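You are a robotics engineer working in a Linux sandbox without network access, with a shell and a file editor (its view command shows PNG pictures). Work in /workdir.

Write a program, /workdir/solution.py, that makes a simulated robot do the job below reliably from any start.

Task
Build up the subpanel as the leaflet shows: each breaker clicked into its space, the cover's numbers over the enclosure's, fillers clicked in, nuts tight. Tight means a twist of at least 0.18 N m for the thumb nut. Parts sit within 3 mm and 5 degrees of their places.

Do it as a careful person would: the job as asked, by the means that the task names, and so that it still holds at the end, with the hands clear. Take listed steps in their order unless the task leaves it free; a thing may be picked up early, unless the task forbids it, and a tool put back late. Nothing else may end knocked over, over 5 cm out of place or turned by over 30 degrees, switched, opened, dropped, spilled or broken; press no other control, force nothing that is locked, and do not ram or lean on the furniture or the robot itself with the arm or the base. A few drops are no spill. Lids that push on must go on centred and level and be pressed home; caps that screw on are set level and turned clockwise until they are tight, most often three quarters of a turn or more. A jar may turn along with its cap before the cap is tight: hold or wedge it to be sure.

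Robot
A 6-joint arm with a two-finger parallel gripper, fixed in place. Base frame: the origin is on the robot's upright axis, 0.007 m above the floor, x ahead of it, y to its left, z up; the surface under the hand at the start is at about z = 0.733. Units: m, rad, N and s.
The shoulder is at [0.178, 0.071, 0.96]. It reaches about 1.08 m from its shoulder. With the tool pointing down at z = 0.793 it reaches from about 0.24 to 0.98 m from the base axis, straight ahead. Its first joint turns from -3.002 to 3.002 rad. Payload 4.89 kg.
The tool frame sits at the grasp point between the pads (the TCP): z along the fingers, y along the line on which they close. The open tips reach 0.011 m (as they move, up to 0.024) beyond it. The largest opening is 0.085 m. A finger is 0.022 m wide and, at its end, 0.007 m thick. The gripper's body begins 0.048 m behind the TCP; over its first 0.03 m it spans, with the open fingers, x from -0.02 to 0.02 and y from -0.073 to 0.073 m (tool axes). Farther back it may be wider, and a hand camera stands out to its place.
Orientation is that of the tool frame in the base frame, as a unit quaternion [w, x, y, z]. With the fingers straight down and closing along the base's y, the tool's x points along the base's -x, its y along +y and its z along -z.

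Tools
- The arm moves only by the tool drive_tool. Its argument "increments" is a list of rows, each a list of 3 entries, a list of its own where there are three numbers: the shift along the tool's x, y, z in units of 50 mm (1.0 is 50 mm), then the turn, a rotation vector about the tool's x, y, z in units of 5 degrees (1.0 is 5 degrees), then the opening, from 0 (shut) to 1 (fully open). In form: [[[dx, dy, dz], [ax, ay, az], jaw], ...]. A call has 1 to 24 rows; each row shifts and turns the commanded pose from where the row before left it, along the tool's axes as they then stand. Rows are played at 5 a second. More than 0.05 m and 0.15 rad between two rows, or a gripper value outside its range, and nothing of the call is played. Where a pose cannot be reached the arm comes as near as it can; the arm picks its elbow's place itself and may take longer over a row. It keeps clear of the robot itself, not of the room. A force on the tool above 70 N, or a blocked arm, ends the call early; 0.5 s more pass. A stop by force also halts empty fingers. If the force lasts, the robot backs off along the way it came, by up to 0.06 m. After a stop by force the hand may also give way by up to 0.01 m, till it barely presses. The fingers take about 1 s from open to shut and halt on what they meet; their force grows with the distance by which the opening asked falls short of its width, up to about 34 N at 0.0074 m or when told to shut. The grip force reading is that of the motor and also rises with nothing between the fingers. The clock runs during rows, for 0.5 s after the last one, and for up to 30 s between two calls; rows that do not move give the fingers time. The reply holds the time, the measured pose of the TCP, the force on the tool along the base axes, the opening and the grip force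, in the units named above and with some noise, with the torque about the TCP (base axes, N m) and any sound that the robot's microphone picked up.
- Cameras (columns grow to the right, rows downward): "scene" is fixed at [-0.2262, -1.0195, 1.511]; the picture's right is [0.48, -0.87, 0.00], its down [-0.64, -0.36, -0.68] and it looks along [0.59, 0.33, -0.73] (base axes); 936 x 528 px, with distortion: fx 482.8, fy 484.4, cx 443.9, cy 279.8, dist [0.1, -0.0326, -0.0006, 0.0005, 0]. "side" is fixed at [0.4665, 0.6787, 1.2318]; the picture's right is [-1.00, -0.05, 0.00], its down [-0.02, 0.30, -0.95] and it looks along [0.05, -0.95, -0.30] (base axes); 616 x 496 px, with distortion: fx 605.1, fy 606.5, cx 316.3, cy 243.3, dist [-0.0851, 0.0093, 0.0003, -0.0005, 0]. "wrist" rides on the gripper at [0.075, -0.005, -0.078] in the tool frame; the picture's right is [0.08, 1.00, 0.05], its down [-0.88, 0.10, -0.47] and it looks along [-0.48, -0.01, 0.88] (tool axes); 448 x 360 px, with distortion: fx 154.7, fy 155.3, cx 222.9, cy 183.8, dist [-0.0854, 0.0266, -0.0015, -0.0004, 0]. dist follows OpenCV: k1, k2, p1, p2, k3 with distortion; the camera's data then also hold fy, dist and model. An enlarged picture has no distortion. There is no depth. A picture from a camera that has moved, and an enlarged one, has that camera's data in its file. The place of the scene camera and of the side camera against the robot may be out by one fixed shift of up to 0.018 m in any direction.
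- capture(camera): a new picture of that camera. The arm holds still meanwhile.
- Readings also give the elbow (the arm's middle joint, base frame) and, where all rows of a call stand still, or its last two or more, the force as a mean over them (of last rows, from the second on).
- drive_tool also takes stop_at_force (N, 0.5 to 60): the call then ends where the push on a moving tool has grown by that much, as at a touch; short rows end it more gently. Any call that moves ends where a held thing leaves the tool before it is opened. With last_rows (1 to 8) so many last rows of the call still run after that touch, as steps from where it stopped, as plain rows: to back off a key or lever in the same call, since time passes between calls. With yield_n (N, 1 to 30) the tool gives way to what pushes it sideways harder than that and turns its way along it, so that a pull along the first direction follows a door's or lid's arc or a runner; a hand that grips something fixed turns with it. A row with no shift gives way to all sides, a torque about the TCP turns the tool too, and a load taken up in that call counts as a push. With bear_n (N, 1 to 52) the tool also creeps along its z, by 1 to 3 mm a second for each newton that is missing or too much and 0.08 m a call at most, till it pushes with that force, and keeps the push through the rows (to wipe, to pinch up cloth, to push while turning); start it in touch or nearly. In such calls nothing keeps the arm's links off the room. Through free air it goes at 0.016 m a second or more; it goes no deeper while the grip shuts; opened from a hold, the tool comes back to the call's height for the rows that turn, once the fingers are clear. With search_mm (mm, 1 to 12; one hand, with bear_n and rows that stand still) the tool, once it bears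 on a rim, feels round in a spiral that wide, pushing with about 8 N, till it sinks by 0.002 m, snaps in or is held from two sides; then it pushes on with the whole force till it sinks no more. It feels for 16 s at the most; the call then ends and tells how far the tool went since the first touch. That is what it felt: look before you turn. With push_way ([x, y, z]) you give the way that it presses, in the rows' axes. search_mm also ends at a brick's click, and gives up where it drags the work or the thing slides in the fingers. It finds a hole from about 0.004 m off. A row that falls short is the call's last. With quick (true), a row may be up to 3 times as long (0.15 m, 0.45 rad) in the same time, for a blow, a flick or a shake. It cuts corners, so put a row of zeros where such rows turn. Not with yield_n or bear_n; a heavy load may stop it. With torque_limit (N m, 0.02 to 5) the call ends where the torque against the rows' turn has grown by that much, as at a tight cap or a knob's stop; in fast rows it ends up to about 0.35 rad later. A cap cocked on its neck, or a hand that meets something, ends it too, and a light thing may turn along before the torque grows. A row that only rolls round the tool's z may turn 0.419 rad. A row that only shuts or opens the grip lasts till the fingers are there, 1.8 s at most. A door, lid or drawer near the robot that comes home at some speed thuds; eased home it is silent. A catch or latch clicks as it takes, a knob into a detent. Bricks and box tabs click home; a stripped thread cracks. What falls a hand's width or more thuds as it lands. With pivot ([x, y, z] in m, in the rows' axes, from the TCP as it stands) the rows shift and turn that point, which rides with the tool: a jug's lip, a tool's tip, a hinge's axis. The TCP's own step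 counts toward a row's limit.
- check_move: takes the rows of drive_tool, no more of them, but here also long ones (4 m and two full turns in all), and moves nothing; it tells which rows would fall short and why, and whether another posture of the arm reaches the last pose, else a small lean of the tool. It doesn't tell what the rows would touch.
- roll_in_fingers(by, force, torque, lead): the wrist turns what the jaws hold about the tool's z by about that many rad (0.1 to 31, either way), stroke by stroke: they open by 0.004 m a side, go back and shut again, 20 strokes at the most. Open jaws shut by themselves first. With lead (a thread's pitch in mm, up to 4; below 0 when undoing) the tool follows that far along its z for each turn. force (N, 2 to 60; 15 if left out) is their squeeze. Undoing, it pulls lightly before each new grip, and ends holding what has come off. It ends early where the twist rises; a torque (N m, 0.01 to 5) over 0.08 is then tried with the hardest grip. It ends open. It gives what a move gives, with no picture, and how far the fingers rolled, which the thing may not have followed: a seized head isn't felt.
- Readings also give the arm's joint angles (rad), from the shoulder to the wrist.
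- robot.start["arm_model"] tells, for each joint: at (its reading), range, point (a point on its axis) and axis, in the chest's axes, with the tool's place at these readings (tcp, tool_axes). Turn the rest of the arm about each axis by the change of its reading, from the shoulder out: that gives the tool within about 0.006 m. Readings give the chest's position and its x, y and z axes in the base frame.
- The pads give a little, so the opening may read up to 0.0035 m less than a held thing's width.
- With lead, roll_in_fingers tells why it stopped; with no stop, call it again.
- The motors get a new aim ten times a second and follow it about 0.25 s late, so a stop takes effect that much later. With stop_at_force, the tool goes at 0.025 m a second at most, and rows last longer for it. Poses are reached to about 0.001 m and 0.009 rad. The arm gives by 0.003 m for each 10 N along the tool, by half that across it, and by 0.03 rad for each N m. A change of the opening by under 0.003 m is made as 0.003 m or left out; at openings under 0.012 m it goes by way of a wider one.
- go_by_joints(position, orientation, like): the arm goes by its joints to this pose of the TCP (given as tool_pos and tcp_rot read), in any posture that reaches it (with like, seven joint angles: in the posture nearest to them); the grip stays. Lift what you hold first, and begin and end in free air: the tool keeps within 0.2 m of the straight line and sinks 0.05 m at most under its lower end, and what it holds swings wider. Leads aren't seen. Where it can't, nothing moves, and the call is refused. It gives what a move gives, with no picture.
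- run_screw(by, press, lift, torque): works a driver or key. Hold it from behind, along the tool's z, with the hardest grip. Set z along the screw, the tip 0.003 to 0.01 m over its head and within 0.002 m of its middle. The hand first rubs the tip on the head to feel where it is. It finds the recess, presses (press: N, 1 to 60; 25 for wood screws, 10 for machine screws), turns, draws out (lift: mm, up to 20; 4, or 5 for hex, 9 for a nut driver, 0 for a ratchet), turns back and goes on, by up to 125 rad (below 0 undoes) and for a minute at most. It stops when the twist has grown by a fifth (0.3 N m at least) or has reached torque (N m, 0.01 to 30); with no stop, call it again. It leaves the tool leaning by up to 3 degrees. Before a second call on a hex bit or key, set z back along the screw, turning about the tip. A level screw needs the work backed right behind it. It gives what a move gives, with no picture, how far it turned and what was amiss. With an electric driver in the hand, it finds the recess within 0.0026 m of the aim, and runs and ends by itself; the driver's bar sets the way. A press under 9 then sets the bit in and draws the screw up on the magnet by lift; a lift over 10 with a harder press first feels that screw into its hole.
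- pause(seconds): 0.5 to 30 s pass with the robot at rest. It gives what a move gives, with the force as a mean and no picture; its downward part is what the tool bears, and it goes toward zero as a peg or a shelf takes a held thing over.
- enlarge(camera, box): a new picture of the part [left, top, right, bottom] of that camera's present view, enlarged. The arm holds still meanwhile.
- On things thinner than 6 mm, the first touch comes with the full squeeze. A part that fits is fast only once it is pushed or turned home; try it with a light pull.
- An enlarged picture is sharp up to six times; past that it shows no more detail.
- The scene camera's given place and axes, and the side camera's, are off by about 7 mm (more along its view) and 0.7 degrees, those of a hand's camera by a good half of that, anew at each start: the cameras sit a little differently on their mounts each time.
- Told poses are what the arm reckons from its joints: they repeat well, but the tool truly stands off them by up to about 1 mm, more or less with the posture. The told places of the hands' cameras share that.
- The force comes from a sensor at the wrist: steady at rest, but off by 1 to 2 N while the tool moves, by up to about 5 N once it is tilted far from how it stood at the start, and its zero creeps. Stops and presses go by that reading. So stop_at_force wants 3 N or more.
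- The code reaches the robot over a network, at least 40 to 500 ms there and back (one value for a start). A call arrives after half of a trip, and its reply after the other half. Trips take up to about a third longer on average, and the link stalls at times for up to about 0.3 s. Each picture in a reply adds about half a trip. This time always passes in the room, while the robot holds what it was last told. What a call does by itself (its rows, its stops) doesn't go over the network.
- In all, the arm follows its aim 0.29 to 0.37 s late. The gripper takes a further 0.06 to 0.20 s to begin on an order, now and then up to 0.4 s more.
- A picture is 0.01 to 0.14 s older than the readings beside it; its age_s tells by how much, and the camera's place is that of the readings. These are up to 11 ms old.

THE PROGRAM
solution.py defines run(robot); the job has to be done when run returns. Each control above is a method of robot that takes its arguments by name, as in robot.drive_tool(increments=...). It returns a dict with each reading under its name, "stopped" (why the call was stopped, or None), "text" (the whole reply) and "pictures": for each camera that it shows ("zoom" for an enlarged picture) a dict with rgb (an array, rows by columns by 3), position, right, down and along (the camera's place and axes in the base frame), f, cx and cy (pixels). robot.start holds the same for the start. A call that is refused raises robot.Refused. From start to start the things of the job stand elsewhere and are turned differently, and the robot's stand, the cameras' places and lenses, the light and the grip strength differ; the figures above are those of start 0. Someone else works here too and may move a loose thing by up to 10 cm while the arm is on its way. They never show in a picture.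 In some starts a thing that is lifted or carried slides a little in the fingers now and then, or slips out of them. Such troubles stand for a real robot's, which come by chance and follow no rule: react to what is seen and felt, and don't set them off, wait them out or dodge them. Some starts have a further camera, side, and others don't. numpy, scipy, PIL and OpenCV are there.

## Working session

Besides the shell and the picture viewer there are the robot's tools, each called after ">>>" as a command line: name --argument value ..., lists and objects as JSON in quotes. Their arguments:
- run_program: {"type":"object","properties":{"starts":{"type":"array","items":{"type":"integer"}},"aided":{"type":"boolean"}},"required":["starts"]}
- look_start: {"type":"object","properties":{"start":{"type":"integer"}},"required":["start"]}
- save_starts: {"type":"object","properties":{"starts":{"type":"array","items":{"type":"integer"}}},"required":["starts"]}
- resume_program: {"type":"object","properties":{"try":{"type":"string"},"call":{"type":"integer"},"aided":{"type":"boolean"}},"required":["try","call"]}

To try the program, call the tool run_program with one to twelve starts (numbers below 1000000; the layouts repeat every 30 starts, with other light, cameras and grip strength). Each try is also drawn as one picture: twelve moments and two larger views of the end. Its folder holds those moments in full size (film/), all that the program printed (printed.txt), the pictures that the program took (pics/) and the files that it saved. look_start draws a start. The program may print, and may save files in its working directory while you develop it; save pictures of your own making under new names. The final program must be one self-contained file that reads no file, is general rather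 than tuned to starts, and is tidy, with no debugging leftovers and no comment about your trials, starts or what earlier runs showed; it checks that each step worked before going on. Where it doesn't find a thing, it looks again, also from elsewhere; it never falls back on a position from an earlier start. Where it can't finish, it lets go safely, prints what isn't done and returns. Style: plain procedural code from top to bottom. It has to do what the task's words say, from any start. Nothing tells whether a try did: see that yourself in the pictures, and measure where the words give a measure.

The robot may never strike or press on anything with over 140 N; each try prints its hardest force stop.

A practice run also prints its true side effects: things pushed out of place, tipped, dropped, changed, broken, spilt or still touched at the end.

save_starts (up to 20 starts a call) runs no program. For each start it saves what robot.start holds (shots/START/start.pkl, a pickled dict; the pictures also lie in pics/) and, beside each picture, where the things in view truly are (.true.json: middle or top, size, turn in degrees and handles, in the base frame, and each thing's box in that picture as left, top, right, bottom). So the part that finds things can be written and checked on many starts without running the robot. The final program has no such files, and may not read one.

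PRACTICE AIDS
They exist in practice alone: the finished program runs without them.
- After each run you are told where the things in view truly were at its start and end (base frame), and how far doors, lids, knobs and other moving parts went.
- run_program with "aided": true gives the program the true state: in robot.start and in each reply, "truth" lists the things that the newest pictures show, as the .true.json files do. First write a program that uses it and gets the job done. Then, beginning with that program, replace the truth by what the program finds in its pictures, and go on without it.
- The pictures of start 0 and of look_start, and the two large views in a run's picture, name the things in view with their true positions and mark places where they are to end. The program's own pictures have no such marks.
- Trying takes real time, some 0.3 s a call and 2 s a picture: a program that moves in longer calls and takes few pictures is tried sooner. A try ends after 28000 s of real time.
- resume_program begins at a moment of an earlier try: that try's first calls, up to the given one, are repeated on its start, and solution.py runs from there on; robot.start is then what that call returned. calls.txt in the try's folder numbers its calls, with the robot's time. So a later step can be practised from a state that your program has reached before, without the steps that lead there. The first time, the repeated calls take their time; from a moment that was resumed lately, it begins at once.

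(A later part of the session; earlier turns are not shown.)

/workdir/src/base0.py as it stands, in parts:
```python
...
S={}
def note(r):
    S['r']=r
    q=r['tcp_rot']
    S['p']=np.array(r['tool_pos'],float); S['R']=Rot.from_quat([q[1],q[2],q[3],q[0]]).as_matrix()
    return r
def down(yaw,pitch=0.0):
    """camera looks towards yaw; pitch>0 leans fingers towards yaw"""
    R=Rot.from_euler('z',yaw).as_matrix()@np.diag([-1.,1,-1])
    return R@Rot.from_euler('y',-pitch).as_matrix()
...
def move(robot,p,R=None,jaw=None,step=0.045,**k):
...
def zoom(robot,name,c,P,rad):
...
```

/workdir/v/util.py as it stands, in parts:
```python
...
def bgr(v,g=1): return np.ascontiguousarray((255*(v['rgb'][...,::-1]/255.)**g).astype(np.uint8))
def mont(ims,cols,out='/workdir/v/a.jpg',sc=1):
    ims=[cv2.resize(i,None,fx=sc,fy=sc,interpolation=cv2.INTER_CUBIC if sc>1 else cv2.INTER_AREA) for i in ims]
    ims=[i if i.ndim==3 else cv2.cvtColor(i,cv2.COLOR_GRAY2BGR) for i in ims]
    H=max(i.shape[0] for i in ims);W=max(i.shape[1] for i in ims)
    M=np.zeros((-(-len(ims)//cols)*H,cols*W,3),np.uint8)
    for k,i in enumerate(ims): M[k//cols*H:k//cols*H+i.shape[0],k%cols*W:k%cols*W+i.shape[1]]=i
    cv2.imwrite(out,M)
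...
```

View /workdir/v/a.jpg

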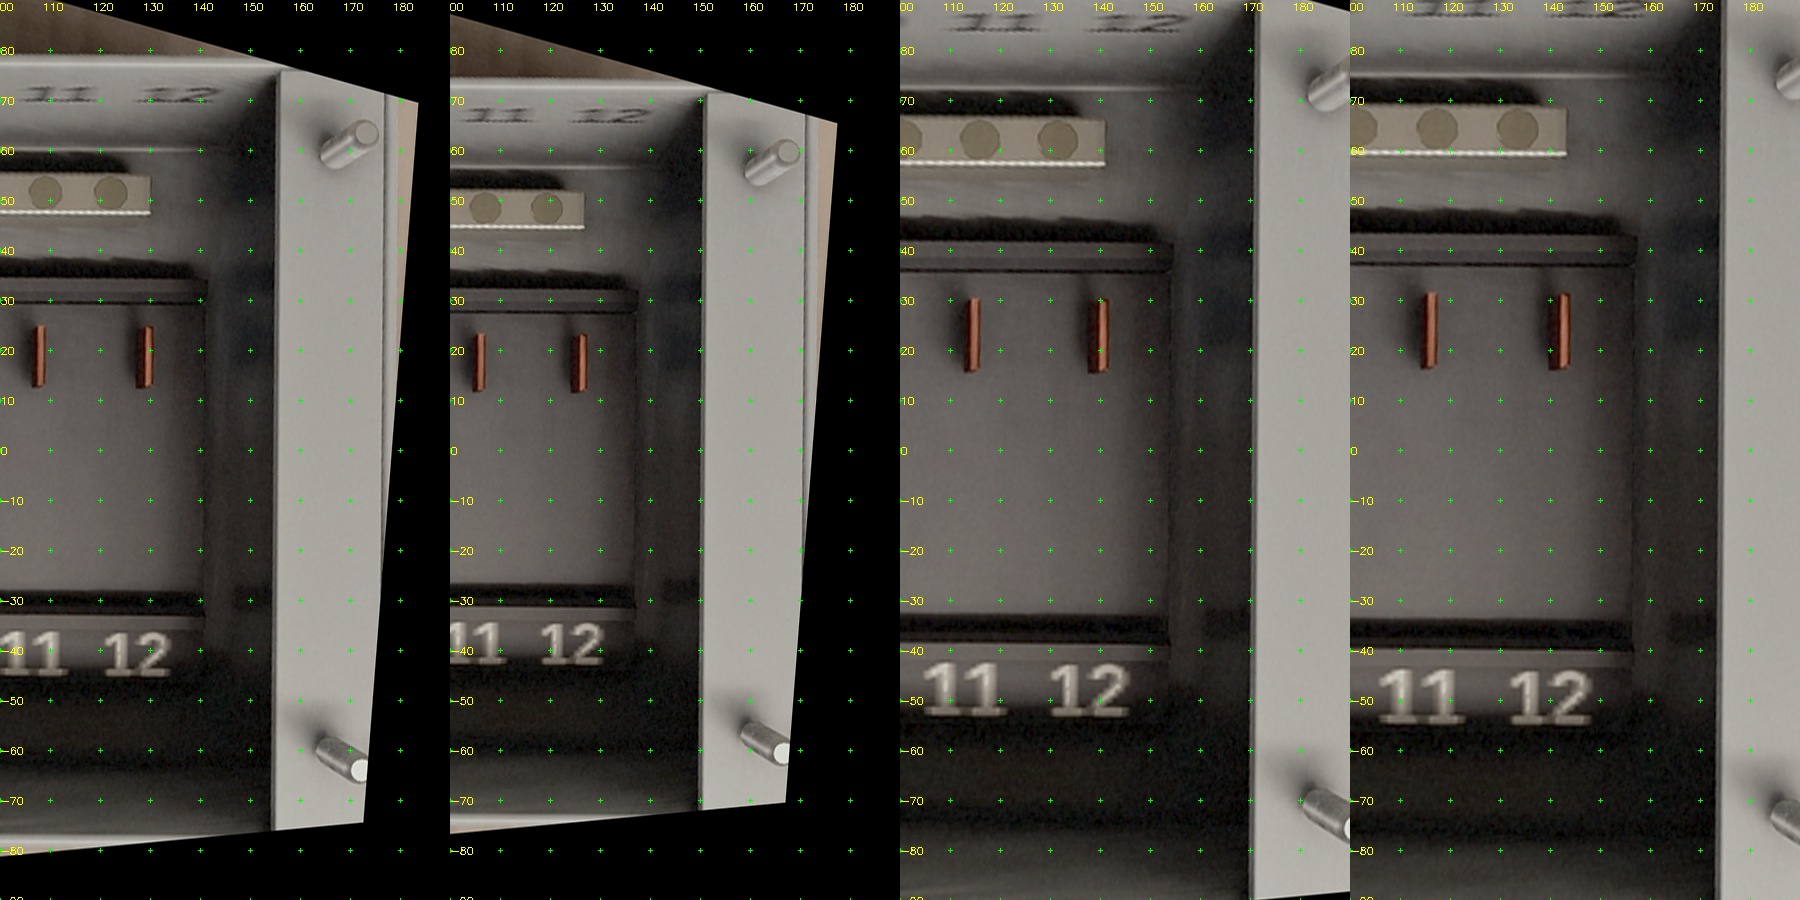

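```bash
cd /workdir; cat > src/00_head.py <<'E'
"""Build up a subpanel: breakers, cover, fillers and thumb nuts, as its leaflet shows.

The wrist camera is calibrated on the enclosure. Each part is then found by its colours, measured by
fitting its outline, and measured again in the fingers before it is pressed or turned home.
Poses are 4 x 4 matrices in the base frame; lengths are metres unless they are marked as mm.
"""
import itertools

import cv2
import numpy as np
from numpy.linalg import inv, norm
from scipy.optimize import least_squares
from scipy.spatial.transform import Rotation

MM = 0.001
DEG = np.pi / 180
X, Y, Z = np.eye(3)
E
cat > src/10_geom.py <<'E'


# ---------------------------------------------------------------- poses

def make_pose(axes, place):
    pose = np.eye(4)
    pose[:3, :3], pose[:3, 3] = axes, place
    return pose


def shift(vector):
    return make_pose(np.eye(3), vector)


def turn(vector):
    return make_pose(cv2.Rodrigues(np.array(vector, float))[0], 0)


def nudge(step):
    """The pose for a shift (three numbers) and a rotation vector (three more)."""
    return shift(step[:3]) @ turn(step[3:6])


def apply(pose, points):
    return np.asarray(points) @ pose[:3, :3].T + pose[:3, 3]


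def turn_between(first, second):
    """The rotation vector from one pose to another, in the axes of the first."""
    return Rotation.from_matrix(first[:3, :3].T @ second[:3, :3]).as_rotvec()


def heading(vector):
    return np.arctan2(vector[1], vector[0])


def level(angle):
    return np.array([np.cos(angle), np.sin(angle), 0])


def wrap(angle):
    return (angle + np.pi) % (2 * np.pi) - np.pi


def box(x, y, z):
    """A box as its lowest and highest corner; a single number is a half width."""
    return np.sort([np.array([-s, s] if np.isscalar(s) else s, float) for s in (x, y, z)]).T


def corners(boxes):
    return np.array([corner for b in boxes for corner in itertools.product(*b.T)])
E
cat > src/30_edges.py <<'E'


# ---------------------------------------------------------------- fitting outlines to pictures

def project(view, points):
    seen = (points - view["pose"][:3, 3]) @ view["pose"][:3, :3]
    return view["f"] * seen[..., :2] / np.maximum(seen[..., 2:], 1e-4) + view["centre"]


def on_level(view, pixels, height):
    """Where the rays through these pixels meet a level plane."""
    flat = (np.asarray(pixels, float) - view["centre"]) / view["f"]
    rays = np.concatenate([flat, np.ones_like(flat[..., :1])], -1) @ view["pose"][:3, :3].T
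    eye = view["pose"][:3, 3]
    return eye + rays * (height - eye[2]) / np.minimum(rays[..., 2:], -1e-3)


def sample(image, pixels):
    """Image values at a two-dimensional array of pixel places."""
    return cv2.remap(image, np.clip(pixels, -9, 9999).astype(np.float32), None, cv2.INTER_LINEAR,
                     borderMode=cv2.BORDER_REPLICATE)


def behind(points, eye, boxes):
    """Which points have one of the boxes between themselves and the eye."""
    way = eye - points
    way[abs(way) < 1e-9] = 1e-9
    found = np.zeros(len(points), bool)
    for low, high in boxes:
        first, second = (low - points) / way, (high - points) / way
        enter, leave = np.minimum(first, second).max(1), np.maximum(first, second).min(1)
        found |= (enter < leave) & (leave > 0) & (enter < 1)
    return found


def in_sight(view, points, border=4):
    """Which points are in the picture and not behind the hand or another known thing."""
    pixels = project(view, points)
    found = ((pixels > border) & (pixels < np.array(view["tone"].shape[1::-1]) - 1 - border)).all(1)
    for pose, boxes in view["screens"]:
        back = inv(pose)
        found[found] = ~behind(apply(back, points[found]), apply(back, view["pose"][:3, 3]), boxes)
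    return found


def outline(shape, eye, spacing):
    """Points on a shape's outline as an eye sees it, each with the outline's direction there."""
    boxes, pieces = shape["boxes"], []
    for index, solid in enumerate(boxes[:shape.get("drawn")]):
        for along, first, second in itertools.product(range(3), (0, 1), (0, 1)):
            across = [(along + 1) % 3, (along + 2) % 3]
            start = solid[0].copy()
            start[across] = solid[[first, second], across]
            faces = np.eye(3)[across] * [[2 * first - 1], [2 * second - 1]]
            facing = faces @ (eye - start) > 0
            length = solid[1, along] - solid[0, along]
            count = int(length / spacing)
            if facing.sum() != 1 or count < 1:
                continue
            points = start + np.outer((np.arange(count) + 0.5) / count * length, np.eye(3)[along])
            if shape.get("seamless"):
                beyond = points + 0.2 * MM * (faces[~facing][0] - faces[facing][0])
                points = points[~((beyond[:, None] > boxes[:, 0]) & (beyond[:, None] < boxes[:, 1])).all(2).any(1)]
            pieces.append(np.hstack([points, np.tile(np.r_[np.eye(3)[along], faces.sum(0)], (len(points), 1))]))
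    for x, y, low, high, radius in shape.get("drums", ()):
        angles = np.linspace(0, 2 * np.pi, max(12, int(2 * np.pi * abs(radius) / spacing)), endpoint=False)
        out = np.c_[np.cos(angles), np.sin(angles), 0 * angles]
        points = [x, y, 0] + radius * out
        points[:, 2] = np.where(((eye - points) * out).sum(1) > 0, low, high)
        pieces.append(np.hstack([points, np.cross(Z, out), out + Z]))
    found = np.vstack(pieces)
    found = found[~behind(found[:, :3] + 0.3 * MM * found[:, 6:], eye, boxes[:shape.get("drawn")])]
    return found[:, :3], found[:, 3:6]


def match_edges(view, shape, pose, reach):
    """For points along the expected outline, the clearest edge within reach (m) across it."""
    eye = apply(inv(pose), view["pose"][:3, 3])
    pixel = max(norm(eye), 0.08) / view["f"]
    points, ways = outline(shape, eye, max(4 * pixel, 1 * MM))
    seen = in_sight(view, apply(pose, points))
    points, ways = points[seen], ways[seen]
    if not len(points):
        return dict(points=points, normals=np.zeros((0, 2)), places=np.zeros(0), weights=np.zeros(0))
    pixels = project(view, apply(pose, points))
    along = project(view, apply(pose, points + 0.1 * MM * ways)) - pixels
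    along /= norm(along, axis=1, keepdims=True) + 1e-12
    normals = along[:, ::-1] * [1, -1]
    span = max(reach / pixel, 2.0)
    steps = np.arange(-np.ceil(2 * span) - 3, np.ceil(2 * span) + 4) / 2
    lines = pixels[:, None] + steps[:, None] * normals[:, None]
    profile = sum(sample(view["tone"], lines + side * along[:, None]) for side in (-2, -1, 0, 1, 2)) / 5
    slope = norm(profile[:, 4:] - profile[:, :-4], axis=2)
    inner, steps = slope[:, 1:-1], steps[3:-3]
    peaks = (inner >= slope[:, :-2]) & (inner > slope[:, 2:])
    best = (inner * peaks * (1 - 0.5 * (steps / steps[-1]) ** 2)).argmax(1)
    rows = np.arange(len(best))
    before, top, after = (slope[rows, best + k] for k in range(3))
    fine = np.clip(0.25 * (before - after) / np.minimum(before - 2 * top + after, -1e-6), -0.5, 0.5)
    weights = np.clip((top - 0.02) / 0.08, 0, 1) * peaks[rows, best]
    return dict(points=points, normals=normals, places=(pixels * normals).sum(1) + steps[best] + fine, weights=weights)


def fit_edges(arrange, spreads, reaches):
    """Adjust some numbers until outlines lie on the pictures' edges.

    arrange(numbers) gives a list of (view, shape, pose); spreads say how far from zero each number is
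    likely to be. Returns the numbers and the share of the visible outline that lies on an edge.
    """
    spreads = np.array(spreads, float)
    numbers = np.zeros(len(spreads))

    def misses(trial):
        return np.concatenate([(project(view, apply(pose, m["points"])) * m["normals"]).sum(1) - m["places"]
                               for (view, _, pose), m in zip(arrange(trial * spreads), matches)])

    for reach in reaches:
        matches = [match_edges(*item, reach * MM) for item in arrange(numbers * spreads)]
        weights = np.concatenate([m["weights"] for m in matches])
        if weights.sum() < 6:
            return numbers * spreads, 0.0
        miss = misses(numbers)
        slopes = np.array([misses(numbers + 1e-3 * unit) - miss for unit in np.eye(len(numbers))]).T / 1e-3
        step = np.zeros(len(numbers))
        for _ in range(8):
            left = miss + slopes @ step
            usual = max(1.5 * np.median(abs(left[weights > 0])), 0.5)
            trust = weights / (usual ** 2 + left ** 2) ** 2 * usual ** 2
            step = -np.linalg.solve(slopes.T * trust @ slopes + np.eye(len(numbers)), slopes.T @ (trust * miss) + numbers)
        numbers = numbers + step
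    return numbers * spreads, float(np.mean((abs(misses(numbers)) < 1.5) & (weights > 0.15)))
E
cat > v/core.py <<'E'
import glob
exec(''.join(open(f).read() for f in sorted(glob.glob('/workdir/src/[0-9]*.py'))))
import pickle
from util import mont,bgr
def mk(v):
    rgb=v['rgb']
    return dict(rgb=rgb,tone=cv2.GaussianBlur((rgb.astype(np.float32)/255)**.7,(0,0),.7),pose=make_pose(np.c_[v['right'],v['down'],v['along']],v['position']),f=v['f'],centre=np.array([v['cx'],v['cy']])-.5,screens=[])
def draw(view,items,sc=2,g=.6,im=None,col=(0,255,0)):
    if im is None: im=cv2.resize(bgr(view,g),None,fx=sc,fy=sc,interpolation=cv2.INTER_CUBIC)
    for shape,pose in items:
        eye=apply(inv(pose),view['pose'][:3,3])
        P,_=outline(shape,eye,max(norm(eye),.08)/view['f']*4);P=apply(pose,P);P=P[in_sight(view,P)]
        for u in project(view,P): cv2.circle(im,tuple((((u+.5)*sc-.5)*16).astype(int)),12,col,-1,cv2.LINE_AA,4)
    return im
E
cd v; cat > meas1.py <<'E'
from core import *
V=[mk(v) for v in pickle.load(open('/workdir/runs/005_start4/views.pkl','rb')) if v['name']=='wrist']
def encl(L=180,W=80,H=64,F=156,t=2,ft=2,y0=16,y1=30,z0=5,z1=16,th=.8,sx=168,sy=60,sz=78,sr=2.4,p=25.4):
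    b=[box(L,(s*(W-t),s*W),(0,H)) for s in(-1,1)]+[box((s*(L-t),s*L),W,(0,H)) for s in(-1,1)]+[box((s*F,s*L),W,(H-ft,H)) for s in(-1,1)]
    b+=[box(((k-5.5)*p-th,(k-5.5)*p+th),(y0,y1),(z0,z1)) for k in range(12)]
    return dict(boxes=np.array(b)*MM,seamless=True,drums=np.array([(i*sx,j*sy,sz,sz,sr) for i in(-1,1) for j in(-1,1)])*MM)
P0=shift([.59,.162,.735])@turn(-57*DEG*Z)
c0=np.load('cal4_8.npy')[:6]
def run(sh):
  def arr(x):
    P=P0@nudge([*x[:3],0,0,x[3]])@np.diag([.379/.36+x[4]]*3+[1])
    return [(dict(v,pose=v['pose']@nudge(c0+x[5:11]),centre=v['centre']+x[11]),sh,P) for v in V]
  x,q=fit_edges(arr,[.005]*3+[.02,.01]+[.005]*3+[.01]*3+[1],[3,2,1,1,1])
  print((x*1000).round(2),q)
  D={}
  for v,s,P in arr(x):
    m=match_edges(v,s,P,1.5*MM);u=project(v,apply(P,m['points']));r=m['places']-(u*m['normals']).sum(1)
    J=np.array([((project(v,apply(P,m['points']+MM*e*np.sign(m['points'])))-u)*m['normals']).sum(1) for e in np.eye(3)]).T
    for p,j,rr,w in zip(abs(m['points'])/MM,J,r,m['weights']):
        if w<.8: continue
        k=abs(j).argmin()
        key=tuple(round(float(a),1) if i!=k else None for i,a in enumerate(p))
        if p[2]>70:key='stud'
        elif 2<p[2]<20 and p[1]<40 and p[0]<150:key=('stab',)+key[1:]
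        D.setdefault(key,[]).append(np.r_[j,rr])
  for k,a in D.items():
    a=np.array(a)
    if len(a)>25:
        r=least_squares(lambda d:np.r_[a[:,:3]@d-a[:,3],d*.3],np.zeros(3),loss='cauchy',f_scale=.5);print(k,len(a),r.x.round(2),np.median(abs(r.fun)).round(2))
  return arr(x)
if __name__=='__main__':
  A=run(encl())
  mont([draw(A[i][0],[A[i][1:]]) for i in (1,4,13,19)],2,sc=.9)
E
time python3 meas1.py
```

```text
[-1.2000e-01  5.5000e-01 -1.2600e+00 -7.9600e+00  2.8700e+00 -0.0000e+00
  9.5000e-01 -1.9600e+00 -2.7000e-01  4.0000e-02  1.7600e+00  1.3525e+02] 0.6621308830749807
(None, 80.0, 64.0) 1989 [ 0.    0.05 -0.61] 0.43
(180.0, None, 64.0) 2163 [-0.16  0.    0.13] 0.43
(156.0, None, 62.0) 1495 [ 0.15  0.   -0.15] 0.36
('stab', None, 16.0) 511 [-1.45  0.    5.3 ] 0.41
('stab', 16.0, None) 385 [0.07 0.23 0.  ] 0.31
('stab', 30.0, None) 217 [0.25 0.01 0.  ] 0.46
('stab', None, 5.0) 330 [1.02 0.   0.34] 0.83
stud 480 [-0.08  0.07  1.04] 0.88
(None, 78.0, 64.0) 194 [ 0.   -0.01  0.01] 0.1
(156.0, None, 64.0) 148 [-13.86   0.   -36.69] 0.1
real	0m2.410s
user	0m2.335s
sys	0m0.180s
```

View /workdir/v/a.jpg

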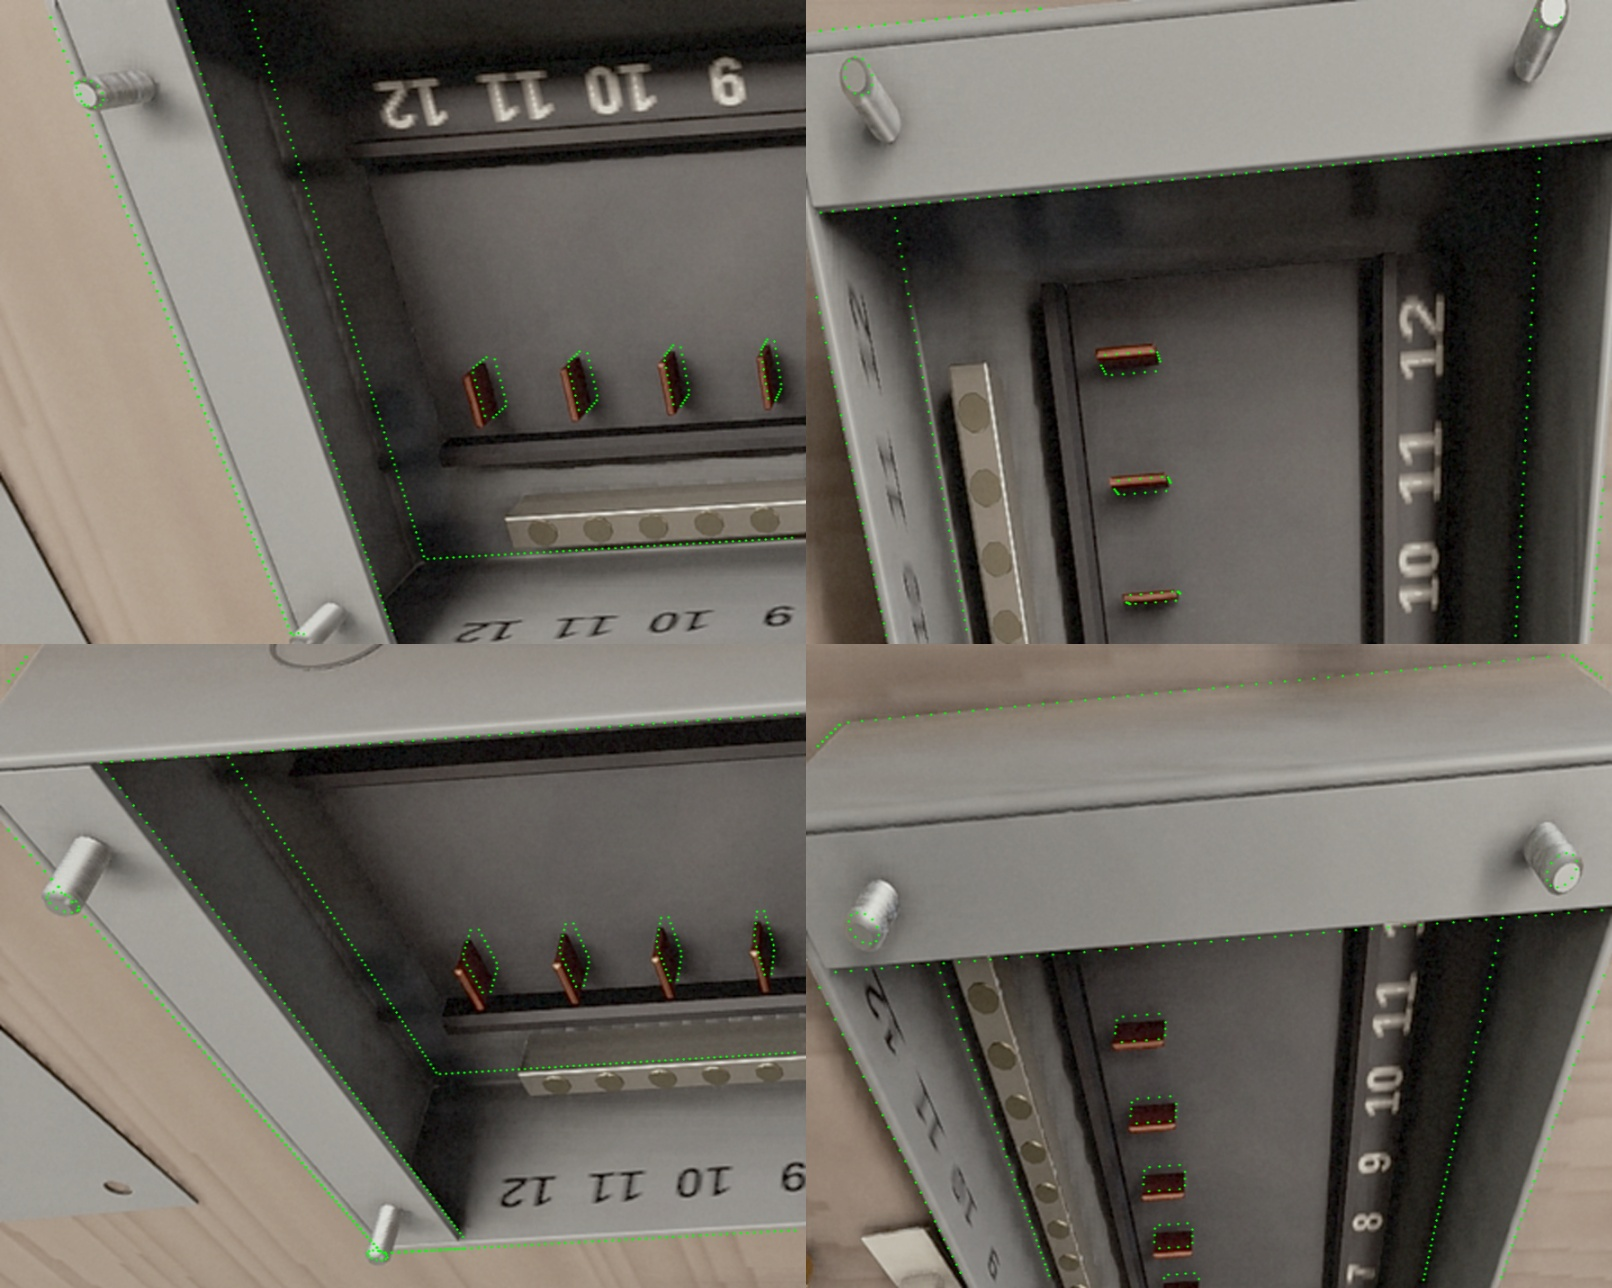

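```bash
cd /workdir/v; sed -i 's/^    b+=\[box(((k-5.5)/    b+=[box(L,W,(0,3)),box(153,42,(0,z0))]+[box(((k-5.5)/' meas1.py; python3 - <<'E'
from meas1 import *
A=run(encl(H=62,z0=7,z1=19,ft=2,th=1))
A=run(encl(H=62,z0=8,z1=20,ft=2,th=1,p=25.6))
E
```

```text
[-6.0000e-02  1.2300e+00  0.0000e+00 -4.7300e+00 -3.7000e-01 -1.7000e+00
  1.0300e+00 -1.9000e-01  1.5800e+00  4.2000e+00  4.7000e-01  2.2741e+02] 0.6968598101998302
(None, 80.0, 62.0) 2082 [ 0.   -0.21 -0.57] 0.83
(180.0, None, 62.0) 2257 [-0.07  0.    0.03] 0.5
(156.0, None, 60.0) 1492 [ 0.19 -0.   -0.1 ] 0.61
(None, 42.0, 7.0) 1681 [ 0.   -0.06  1.94] 0.89
('stab', None, 19.0) 711 [-0.33  0.   -0.51] 0.9
('stab', 16.0, None) 469 [ 0.51 -0.17  0.  ] 0.54
('stab', 30.0, None) 302 [ 0.55 -0.7   0.  ] 0.58
stud 431 [-0.28  0.25 -0.18] 0.83
('stab', 30.0, 19.0) 34 [ 0.   -0.33  0.69] 0.68
(153.0, None, 7.0) 64 [2.19 0.   1.24] 0.11
(None, 78.0, 62.0) 195 [ 0.   -0.01  0.  ] 0.11
(180.0, 80.0, None) 26 [ 0.1  -1.02  0.  ] 0.11
(156.0, None, 62.0) 165 [ -7.49   0.   -19.44] 0.13
[-8.0000e-02  1.3200e+00  8.0000e-02 -4.6000e+00 -3.1100e+00 -1.6900e+00
  1.0400e+00  5.5000e-01  1.9600e+00  4.0700e+00  6.0000e-02  1.6899e+02] 0.6799074431160818
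(None, 80.0, 62.0) 2093 [ 0.   -0.4  -0.39] 0.91
(180.0, None, 62.0) 2333 [-0.06  0.    0.02] 0.54
(156.0, None, 60.0) 1485 [ 0.25  0.   -0.12] 0.7
(None, 42.0, 8.0) 1677 [ 0.   -0.18  1.12] 0.54
(141.8, None, 20.0) 110 [-0.95  0.   -0.58] 0.42
('stab', 16.0, None) 416 [-0.03 -0.21  0.  ] 0.54
('stab', 30.0, None) 344 [-0.23 -0.73  0.  ] 0.71
(116.2, None, 20.0) 116 [-0.91  0.   -0.29] 0.38
(90.6, None, 20.0) 122 [-0.86  0.   -0.27] 0.55
(65.0, None, 20.0) 120 [-0.94  0.   -0.02] 0.72
(39.4, None, 20.0) 41 [-0.86  0.    0.04] 0.32
(13.8, None, 20.0) 32 [-0.83 -0.    0.98] 0.59
stud 436 [-0.22  0.26 -0.15] 0.84
(None, 30.0, 20.0) 35 [ 0.   -0.56 -0.12] 0.87
(153.0, None, 8.0) 134 [ 2.95  0.   -0.09] 0.19
(None, 78.0, 62.0) 195 [ 0.   -0.03  0.02] 0.09
(180.0, 80.0, None) 28 [ 0.14 -0.9   0.  ] 0.1
(156.0, None, 62.0) 165 [-10.27   0.   -26.61] 0.13
```

```bash
cd /workdir/v; cat > dims.py <<'E'
from core import *
def fitdims(maker,D,arr,spreads,reaches,fixed=(),prior=1.0):
    """free the named dims; points follow the box bounds they lie on"""
    names=[k for k in D if k not in fixed];D=dict(D);sp=np.array(spreads,float);x=np.zeros(len(sp))
    for reach in reaches:
        sh=maker(**D);A=arr(x*sp)
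        M=[match_edges(v,sh,P,reach*MM) for v,P in A]
        G=[]
        for m in M:
            g=np.zeros((len(names),)+m['points'].shape)
            for i,n in enumerate(names):
                s2=maker(**dict(D,**{n:D[n]+.01}));dB=(s2['boxes']-sh['boxes'])*100
                for b,db in zip(sh['boxes'],dB):
                    ins=((m['points']>b[0]-1e-7)&(m['points']<b[1]+1e-7)).all(1)&((abs(m['points'][:,None]-b)<1e-7).any(1).sum(1)>=2)
                    for e in(0,1):
                        g[i]=np.where(ins[:,None]&(abs(m['points']-b[e])<1e-7),db[e],g[i])
                for d,d2 in zip(sh.get('drums',()),s2.get('drums',())):
                    dd=(d2-d)*100;r=m['points'][:,:2]-d[:2];on=abs(norm(r,axis=1)-abs(d[4]))<1e-7
                    g[i][on]=np.c_[dd[:2]+r[on]/d[4]*dd[4],np.where(abs(m['points'][on,2]-d[2])<1e-8,dd[2],dd[3])]
            G.append(g)
        def res(y):
            o=[]
            for (v,P),m,g in zip(arr(y[len(names):]*sp),M,G):
                o.append(((project(v,apply(P,m['points']+np.tensordot(y[:len(names)],g,1)))*m['normals']).sum(1)-m['places'])*m['weights'])
            return np.concatenate(o+[y[:len(names)]*.3*prior,y[len(names):]*.3])
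        r=least_squares(res,np.r_[np.zeros(len(names)),x],loss='cauchy',f_scale=.5,max_nfev=15)
        for n,d in zip(names,r.x):D[n]=float(D[n]+d)
        x=r.x[len(names):]
    w=np.concatenate([m['weights'] for m in M])
    print({k:round(v,2) for k,v in D.items()},np.percentile(abs(r.fun[:len(w)][w>.9]),[50,75]).round(2))
    return D,x*sp
E
cat > meas2.py <<'E'
from dims import *
from meas1 import V,P0,c0
def encl(L,W,H,F,t,ft,y0,y1,z0,z1,th,sx,sy,sz,sr,p):
    b=[box(L,(s*(W-t),s*W),(0,H)) for s in(-1,1)]+[box((s*(L-t),s*L),W,(0,H)) for s in(-1,1)]+[box((s*F,s*L),W,(H-ft,H)) for s in(-1,1)]
    b+=[box(L,W,(0,3))]+[box(((k-5.5)*p-th,(k-5.5)*p+th),(y0,y1),(z0,z1)) for k in range(12)]
    return dict(boxes=np.array(b)*MM,seamless=True,drums=np.array([(i*sx,j*sy,sz,sz,sr) for i in(-1,1) for j in(-1,1)])*MM)
def arr(x):
    P=P0@nudge([*x[:3],0,0,x[3]])@np.diag([.379/.36+x[4]]*3+[1])
    return [(dict(v,pose=v['pose']@nudge(c0+x[5:11]+x[12+i//3*6:18+i//3*6]),centre=v['centre']+x[11]),P) for i,v in enumerate(V)]
D=dict(L=180,W=80,H=62,F=156,t=2,ft=2,y0=16,y1=30,z0=8,z1=19.5,th=1,sx=168,sy=60,sz=78,sr=2.4,p=25.5)
D,x=fitdims(encl,D,arr,[.005]*3+[.02,.01]+[.005]*3+[.01]*3+[1]+([.0002]*3+[.0003]*3)*8,[3,2,1,1,.7],fixed=('L','H'))
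print((x[:12]*1000).round(2));print((x[12:]*1000).round(2).reshape(-1,6))
A=arr(x);mont([draw(A[i][0],[(encl(**D),A[i][1])]) for i in (4,13)],2,sc=.9)
E
time python3 meas2.py
```

```text
{'L': 180, 'W': 79.56, 'H': 62, 'F': 156.77, 't': 1.94, 'ft': 2.24, 'y0': 15.71, 'y1': 29.76, 'z0': 7.94, 'z1': 18.8, 'th': 0.26, 'sx': 167.83, 'sy': 59.84, 'sz': 78.33, 'sr': 1.98, 'p': 25.43} [0.35 0.83]
[ 5.97 -0.05 -1.23 -8.96 -3.26  0.32 -0.9   0.86 -0.23 -1.7   2.17 -0.62]
[[ 1.100e-01  7.700e-01  2.400e-01  2.000e-02 -1.523e+01 -7.290e+00]
 [ 1.490e+00 -2.400e-01 -1.350e+00  1.195e+01 -2.040e+00  1.960e+00]
 [-6.000e-02  9.000e-02 -9.000e-02  4.730e+00  1.316e+01  5.780e+00]
 [-8.300e-01 -1.600e-01  2.370e+00 -1.678e+01  2.700e-01  1.500e-01]
 [-3.950e+00  1.100e-01 -5.000e-01  2.200e-01 -5.140e+00 -2.540e+00]
 [ 3.000e+00 -5.000e-02  1.400e-01 -1.200e-01 -2.336e+01 -2.700e-01]
 [-1.780e+00 -4.750e+00 -4.590e+00 -3.690e+00  6.890e+00  4.820e+00]
 [ 5.000e-02  1.910e+00  5.890e+00 -2.890e+00 -7.000e-02 -2.000e-02]]
real	0m19.376s
user	0m31.974s
sys	0m0.344s
```

```bash
cd /workdir/v; python3 - <<'E'
s=open('dims.py').read()
s=s.replace("return np.concatenate(o+[y[:len(names)]*.3*prior,y[len(names):]*.3])","o=np.concatenate(o);return np.r_[np.sign(o)*.5*np.sqrt(np.log1p(4*o*o)),y[:len(names)]*.5*prior,y[len(names):]*1.]").replace("loss='cauchy',f_scale=.5,","")
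open('dims.py','w').write(s)
E
sed -i 's/\[.0002\]\*3+\[.0003\]\*3/[.0002]*3+[.0002]*3/' meas2.py; export OMP_NUM_THREADS=1; time python3 meas2.py
```

```text
{'L': 180, 'W': 79.97, 'H': 62, 'F': 156.2, 't': 2.23, 'ft': 2.26, 'y0': 16.06, 'y1': 30.08, 'z0': 7.79, 'z1': 18.89, 'th': 0.28, 'sx': 167.32, 'sy': 60.25, 'sz': 78.47, 'sr': 2.01, 'p': 25.49} [0.25 0.5 ]
[-3.400e-01  6.600e-01  1.000e-01 -9.070e+00 -1.105e+01  3.000e-02
 -5.000e-02  2.590e+00  2.800e-01 -7.800e-01  2.290e+00  7.038e+01]
[[-0.27  0.23 -0.3  -0.02 -0.14 -0.18]
 [ 0.17 -0.1   0.43  0.01  0.12 -0.02]
 [-0.18 -0.2   0.54 -0.03  0.02  0.12]
 [-0.05  0.21 -0.31 -0.16 -0.09  0.11]
 [-0.17 -0.21 -0.41  0.07 -0.09 -0.13]
 [-0.22  0.12 -0.56  0.02 -0.13  0.03]
 [ 0.14  0.31  0.31 -0.14  0.16  0.05]
 [ 0.59 -0.37  0.3   0.25  0.15  0.02]]
real	0m14.016s
user	0m13.731s
sys	0m0.209s
```

```bash
cd /workdir; cat src/base0.py > solution.py; cat >> solution.py <<'E'
def run(robot):
    note(robot.start)
    c0=robot.start['pictures']['wrist'];p0,R0=S['p'],S['R']
    def cam():
        c=dict(c0);Q=S['R']@R0.T
        c['position']=S['p']+Q@(c0['position']-p0)
        for k in('right','down','along'):c[k]=Q@c0[k]
        return c
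    out=[]
    def shot(P,rad,tag,name='wrist'):
        z=zoom(robot,name,cam() if name=='wrist' else robot.start['pictures'][name],np.array(P),rad)
        out.append(dict(z,name=name,tag=tag,p=S['p'],R=S['R'],q=S['r']['joint angles'],gap=S['r']['finger_gap']))
    yaw=np.radians(33)
    move(robot,[.45,.12,.95],down(yaw),1)
    move(robot,[.43,.13,.85],down(yaw),1)
    for jaw in (1,.5,.2,1):
        move(robot,S['p'],S['R'],jaw);note(robot.pause(seconds=.5))
        shot(S['p'],.055,'fingers')
        if jaw==1:
            for s in(-1,1):shot(S['p']+S['R']@[0,s*.046,-.005],.03,'finger')
    def step(d,n=1,jaw=1,**k):
        p=S['p'];R=S['R']
        r=note(robot.drive_tool(increments=[[list(R.T@np.array(d)/50),[0,0,0],jaw]]*n,**k))
        print(d,n,k,((S['p']-p)*1000).round(1),r['tool_pos'][2],r['contact_force'],r['finger_gap'],r['time_s'],r['stopped'])
        return r
    for d in [[.2,0,0]]*4+[[-.5,0,0]]*3+[[0,0,.3]]*3+[[0,0,-1]]*2+[[0,2,0],[0,-2,0],[0,0,0]]: step(d)
    step([0,0,0],1,0)
    step([0,0,-35],2,0)
    print(step([0,0,-2],20,0,stop_at_force=5)['text'])
    step([0,0,0],2,0)
    for i in range(4):step([0,0,-1],1,0)
    step([0,0,0],3,0);step([0,0,0],3,0)
    print(step([0,0,0],8,0,bear_n=30)['text'])
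    step([0,0,0],3,0)
    step([0,0,2],1,0)
    step([0,0,30],3,0)
    step([0,0,0],1,1)
    for tag,P,rad,vs in (('breaker',[.341,.242,.748],.06,((0,0,.12),(1.5,.4,.1),(-1.5,.3,.12),(0,.6,.1))),('filler',[.45,.045,.745],.035,((0,-.3,.12),(0,.6,.07),(1.5,.5,.07))),('nut',[.491,-.019,.742],.025,((1.5,-.3,.1),(1.5,.7,.07),(0,.4,.07))),('cover',[.764,-.193,.74],.2,((0,0,.2),(-1.5,0,.2),(-1,.6,.2)))):
        for dy,pit,d in vs:
            R=down(yaw+dy,pit)
            move(robot,np.array(P)+[0,0,.2],R)
            move(robot,np.array(P)-R[:,2]*d,R)
            shot(P,rad,tag)
            if tag=='cover':
                for s in(-1,0,1):shot(P+s*.13*np.array([.82,.57,0]),.08,tag)
        shot(P,rad*1.3,tag,'side')
    pickle.dump(out,open('views.pkl','wb'))
E
sed -i "s/^    print('move'.*//" solution.py
```

```text
(no output)
```

>>> run_program --starts '[4]'

```text
start 4: the program ran to its end; ended at 102 s after 100 calls; force stops 0; side effects: none; picture: runs/006_start4/film.png
truly, at the start (base frame, m): subpanel enclosure middle [0.59, 0.162, 0.776], turned -57.0 degrees; subpanel cover middle [0.764, -0.193, 0.748], turned 35.0 degrees; green breaker middle [0.549, 0.454, 0.761], turned -108.0 degrees; red breaker middle [0.64, 0.373, 0.748], turned 68.0 degrees; red breaker middle [0.417, 0.477, 0.748], turned 143.0 degrees; blue breaker middle [0.341, 0.242, 0.748], turned -2.0 degrees; yellow breaker middle [0.664, 0.575, 0.748], turned 133.0 degrees; yellow breaker middle [0.459, 0.372, 0.748], turned -6.0 degrees; blue breaker middle [0.263, 0.403, 0.748], turned 121.0 degrees; red breaker middle [0.22, 0.511, 0.748], turned 68.0 degrees; blue breaker middle [0.5, 0.557, 0.748], turned -11.0 degrees; filler plate middle [0.45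, 0.045, 0.745], turned 68.0 degrees; filler plate middle [0.713, 0.214, 0.745], turned 38.0 degrees; thumb nut middle [0.674, -0.034, 0.742], turned 142.0 degrees; thumb nut middle [0.767, 0.231, 0.742], turned -175.0 degrees; thumb nut middle [0.491, -0.019, 0.742], turned 110.0 degrees
truly, at the end (base frame, m): subpanel enclosure middle [0.59, 0.162, 0.776], turned -57.0 degrees; subpanel cover middle [0.764, -0.193, 0.748], turned 35.0 degrees; green breaker middle [0.549, 0.454, 0.761], turned -108.0 degrees; red breaker middle [0.64, 0.373, 0.748], turned 68.0 degrees; red breaker middle [0.417, 0.477, 0.748], turned 143.0 degrees; blue breaker middle [0.341, 0.242, 0.748], turned -2.0 degrees; yellow breaker middle [0.664, 0.575, 0.748], turned 133.0 degrees; yellow breaker middle [0.459, 0.372, 0.748], turned -6.0 degrees; blue breaker middle [0.263, 0.403, 0.748], turned 121.0 degrees; red breaker middle [0.22, 0.511, 0.748], turned 68.0 degrees; blue breaker middle [0.5, 0.557, 0.748], turned -11.0 degrees; filler plate middle [0.45, 0.045, 0.745], turned 68.0 degrees; filler plate middle [0.713, 0.214, 0.745], turned 38.0 degrees; thumb nut middle [0.674, -0.034, 0.742], turned 142.0 degrees; thumb nut middle [0.767, 0.231, 0.742], turned -175.0 degrees; thumb nut middle [0.491, -0.019, 0.742], turned 110.0 degrees
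 0.0848 24.6 None
[0, 2, 0] 1 {} [-0.4  2.  -0.1] 0.8489 [0.7, -0.3, -0.4] 0.0848 25.5 None
[0, -2, 0] 1 {} [ 0.4 -1.1 -0.1] 0.8488 [0.7, 0.0, -0.7] 0.0848 26.3 None
[0, 0, 0] 1 {} [0. 0. 0.] 0.8488 [0.7, 0.2, -0.5] 0.0848 27.2 None
[0, 0, 0] 1 {} [0. 0. 0.] 0.8488 [0.7, 0.0, -1.0] 0.0 29.1 None
[0, 0, -35] 2 {} [ -0.3  -0.4 -69.8] 0.779 [-0.3, -0.6, -0.6] 0.0 30.2 None
[0, 0, -2] 20 {'stop_at_force': 5} [ -0.5   0.1 -20.3] 0.7587 [-0.5, -0.8, 0.3] 0.0 33.2 stopped in row 12: the force on the tool changed by as much as was asked; the commanded pose now lies on the row's line, as far along as the tool got
time_s: 33.2
tool_pos: [0.429, 0.1305, 0.7587]
tcp_rot: [0.0, -0.284, 0.959, -0.001]
contact_force: [-0.5, -0.8, 0.3]
ft_torque: [0.11, -0.06, 0.01]
finger_gap: 0.0
grip_force: 66.2
joint angles: [-0.009, 0.3, 0.0, 2.471, 2.772, 1.573, -0.585]
elbow: [0.1849, 0.0058, 1.3661]
joints allow a turn about the tool's z of: [3.491, -2.443]
chest position: [-0.0, -0.0, 0.96]
chest axes: [[1.0, 0.0, 0.0], [0.0, 1.0, 0.0], [0.0, 0.0, 1.0]]
stopped in row 12: the force on the tool changed by as much as was asked; the commanded pose now lies on the row's line, as far along as the tool got
[0, 0, 0] 2 {} [0.1 0.  0. ] 0.7587 [-0.1, -1.0, 0.6] 0.0 34.3 None
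[0, 0, -1] 1 {} [0. 0. 0.] 0.7587 [-0.9, -1.2, 3.6] 0.0 35.1 None
[0, 0, -1] 1 {} [0. 0. 0.] 0.7587 [-1.5, -0.7, 6.1] 0.0 36.1 None
[0, 0, -1] 1 {} [0. 0. 0.] 0.7587 [-1.7, -1.0, 9.1] 0.0 37.0 None
[0, 0, -1] 1 {} [0. 0. 0.] 0.7587 [-2.6, -0.8, 12.7] 0.0 37.9 None
[0, 0, 0] 3 {} [0. 0. 0.] 0.7587 [-2.7, -1.2, 12.3] 0.0 39.1 None
[0, 0, 0] 3 {} [0. 0. 0.] 0.7587 [-3.0, -1.1, 12.8] 0.0 40.4 None
[0, 0, 0] 8 {'bear_n': 30} [0. 0. 0.] 0.7587 [-6.7, -0.5, 30.1] 0.0 42.7 None
time_s: 42.7
tool_pos: [0.4291, 0.1305, 0.7587]
tcp_rot: [0.0, -0.284, 0.959, -0.001]
contact_force: [-6.7, -0.5, 30.1]
mean force: [-6.09, -0.67, 28.6]
ft_torque: [0.09, 0.1, 0.0]
finger_gap: 0.0
grip_force: 66.0
joint angles: [-0.009, 0.302, 0.0, 2.47, 2.773, 1.573, -0.585]
elbow: [0.186, 0.006, 1.3659]
joints allow a turn about the tool's z of: [3.491, -2.443]
chest position: [-0.0005, -0.0001, 0.96]
chest axes: [[1.0, 0.0, 0.0006], [0.0, 1.0, 0.0001], [-0.0006, -0.0001, 1.0]]
[0, 0, 0] 3 {} [0. 0. 0.] 0.7587 [-6.5, -0.6, 30.5] 0.0 44.0 None
[0, 0, 2] 1 {} [0.2 0.  0. ] 0.7587 [-4.2, -0.6, 21.8] 0.0 44.8 None
[0, 0, 30] 3 {} [-0.4 -0.1 82.5] 0.8412 [0.0, 0.2, -0.5] 0.0 46.1 None
[0, 0, 0] 1 {} [0.1 0.  0. ] 0.8412 [0.0, 0.0, -0.9] 0.0853 48.2 None
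```

```bash
cd /workdir; head -13 runs/006_start4/printed.txt; cd v; python3 - <<'E'
from util import *
V=pickle.load(open('/workdir/runs/006_start4/views.pkl','rb'))
print([(i,v['tag'][:4],v['gap']) for i,v in enumerate(V)])
mont([bgr(V[i],.6) for i in (0,1,2,3,4,9,13,17)],4,sc=1)
E
```

```text
[0.2, 0, 0] 1 {} [1.1 0.3 0.2] 0.8502 [0.4, -0.8, 0.0] 0.0848 15.0 None
[0.2, 0, 0] 1 {} [-0.1  0.   0. ] 0.8502 [0.3, -0.6, -0.1] 0.0848 15.8 None
[0.2, 0, 0] 1 {} [0. 0. 0.] 0.8502 [0.2, -0.6, 0.1] 0.0848 16.7 None
[0.2, 0, 0] 1 {} [0. 0. 0.] 0.8502 [0.2, -0.9, 0.1] 0.0848 17.6 None
[-0.5, 0, 0] 1 {} [0. 0. 0.] 0.8502 [0.5, -0.6, -0.1] 0.0848 18.5 None
[-0.5, 0, 0] 1 {} [-1.  -0.4 -0.2] 0.85 [0.5, -0.4, -0.3] 0.0848 19.3 None
[-0.5, 0, 0] 1 {} [0. 0. 0.] 0.85 [0.4, -0.3, -0.3] 0.0848 20.2 None
[0, 0, 0.3] 1 {} [0. 0. 0.] 0.85 [0.5, -0.2, -0.1] 0.0848 21.1 None
[0, 0, 0.3] 1 {} [0.  0.  0.1] 0.8501 [0.4, -0.3, -0.4] 0.0848 22.0 None
[0, 0, 0.3] 1 {} [0. 0. 0.] 0.8501 [0.4, 0.0, -0.3] 0.0848 22.8 None
[0, 0, -1] 1 {} [ 0.   0.  -0.1] 0.85 [0.3, -0.5, -0.3] 0.0848 23.7 None
[0, 0, -1] 1 {} [ 0.   0.2 -1. ] 0.849 [0.0, -0.5, -0.3] 0.0848 24.6 None
[0, 2, 0] 1 {} [-0.4  2.  -0.1] 0.8489 [0.7, -0.3, -0.4] 0.0848 25.5 None
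[(0, 'fing', 0.0853), (1, 'fing', 0.0853), (2, 'fing', 0.0853), (3, 'fing', 0.0428), (4, 'fing', 0.0168), (5, 'fing', 0.0848), (6, 'fing', 0.0848), (7, 'fing', 0.0848), (8, 'brea', 0.0853), (9, 'brea', 0.0853), (10, 'brea', 0.0853), (11, 'brea', 0.0853), (12, 'brea', 0.0853), (13, 'fill', 0.0853), (14, 'fill', 0.0853), (15, 'fill', 0.0853), (16, 'fill', 0.0853), (17, 'nut', 0.0853), (18, 'nut', 0.0853), (19, 'nut', 0.0853), (20, 'nut', 0.0853), (21, 'cove', 0.0853), (22, 'cove', 0.0853), (23, 'cove', 0.0853), (24, 'cove', 0.0853), (25, 'cove', 0.0853), (26, 'cove', 0.0853), (27, 'cove', 0.0853), (28, 'cove', 0.0853), (29, 'cove', 0.0853), (30, 'cove', 0.0853), (31, 'cove', 0.0853), (32, 'cove', 0.0853), (33, 'cove', 0.0853)]
```

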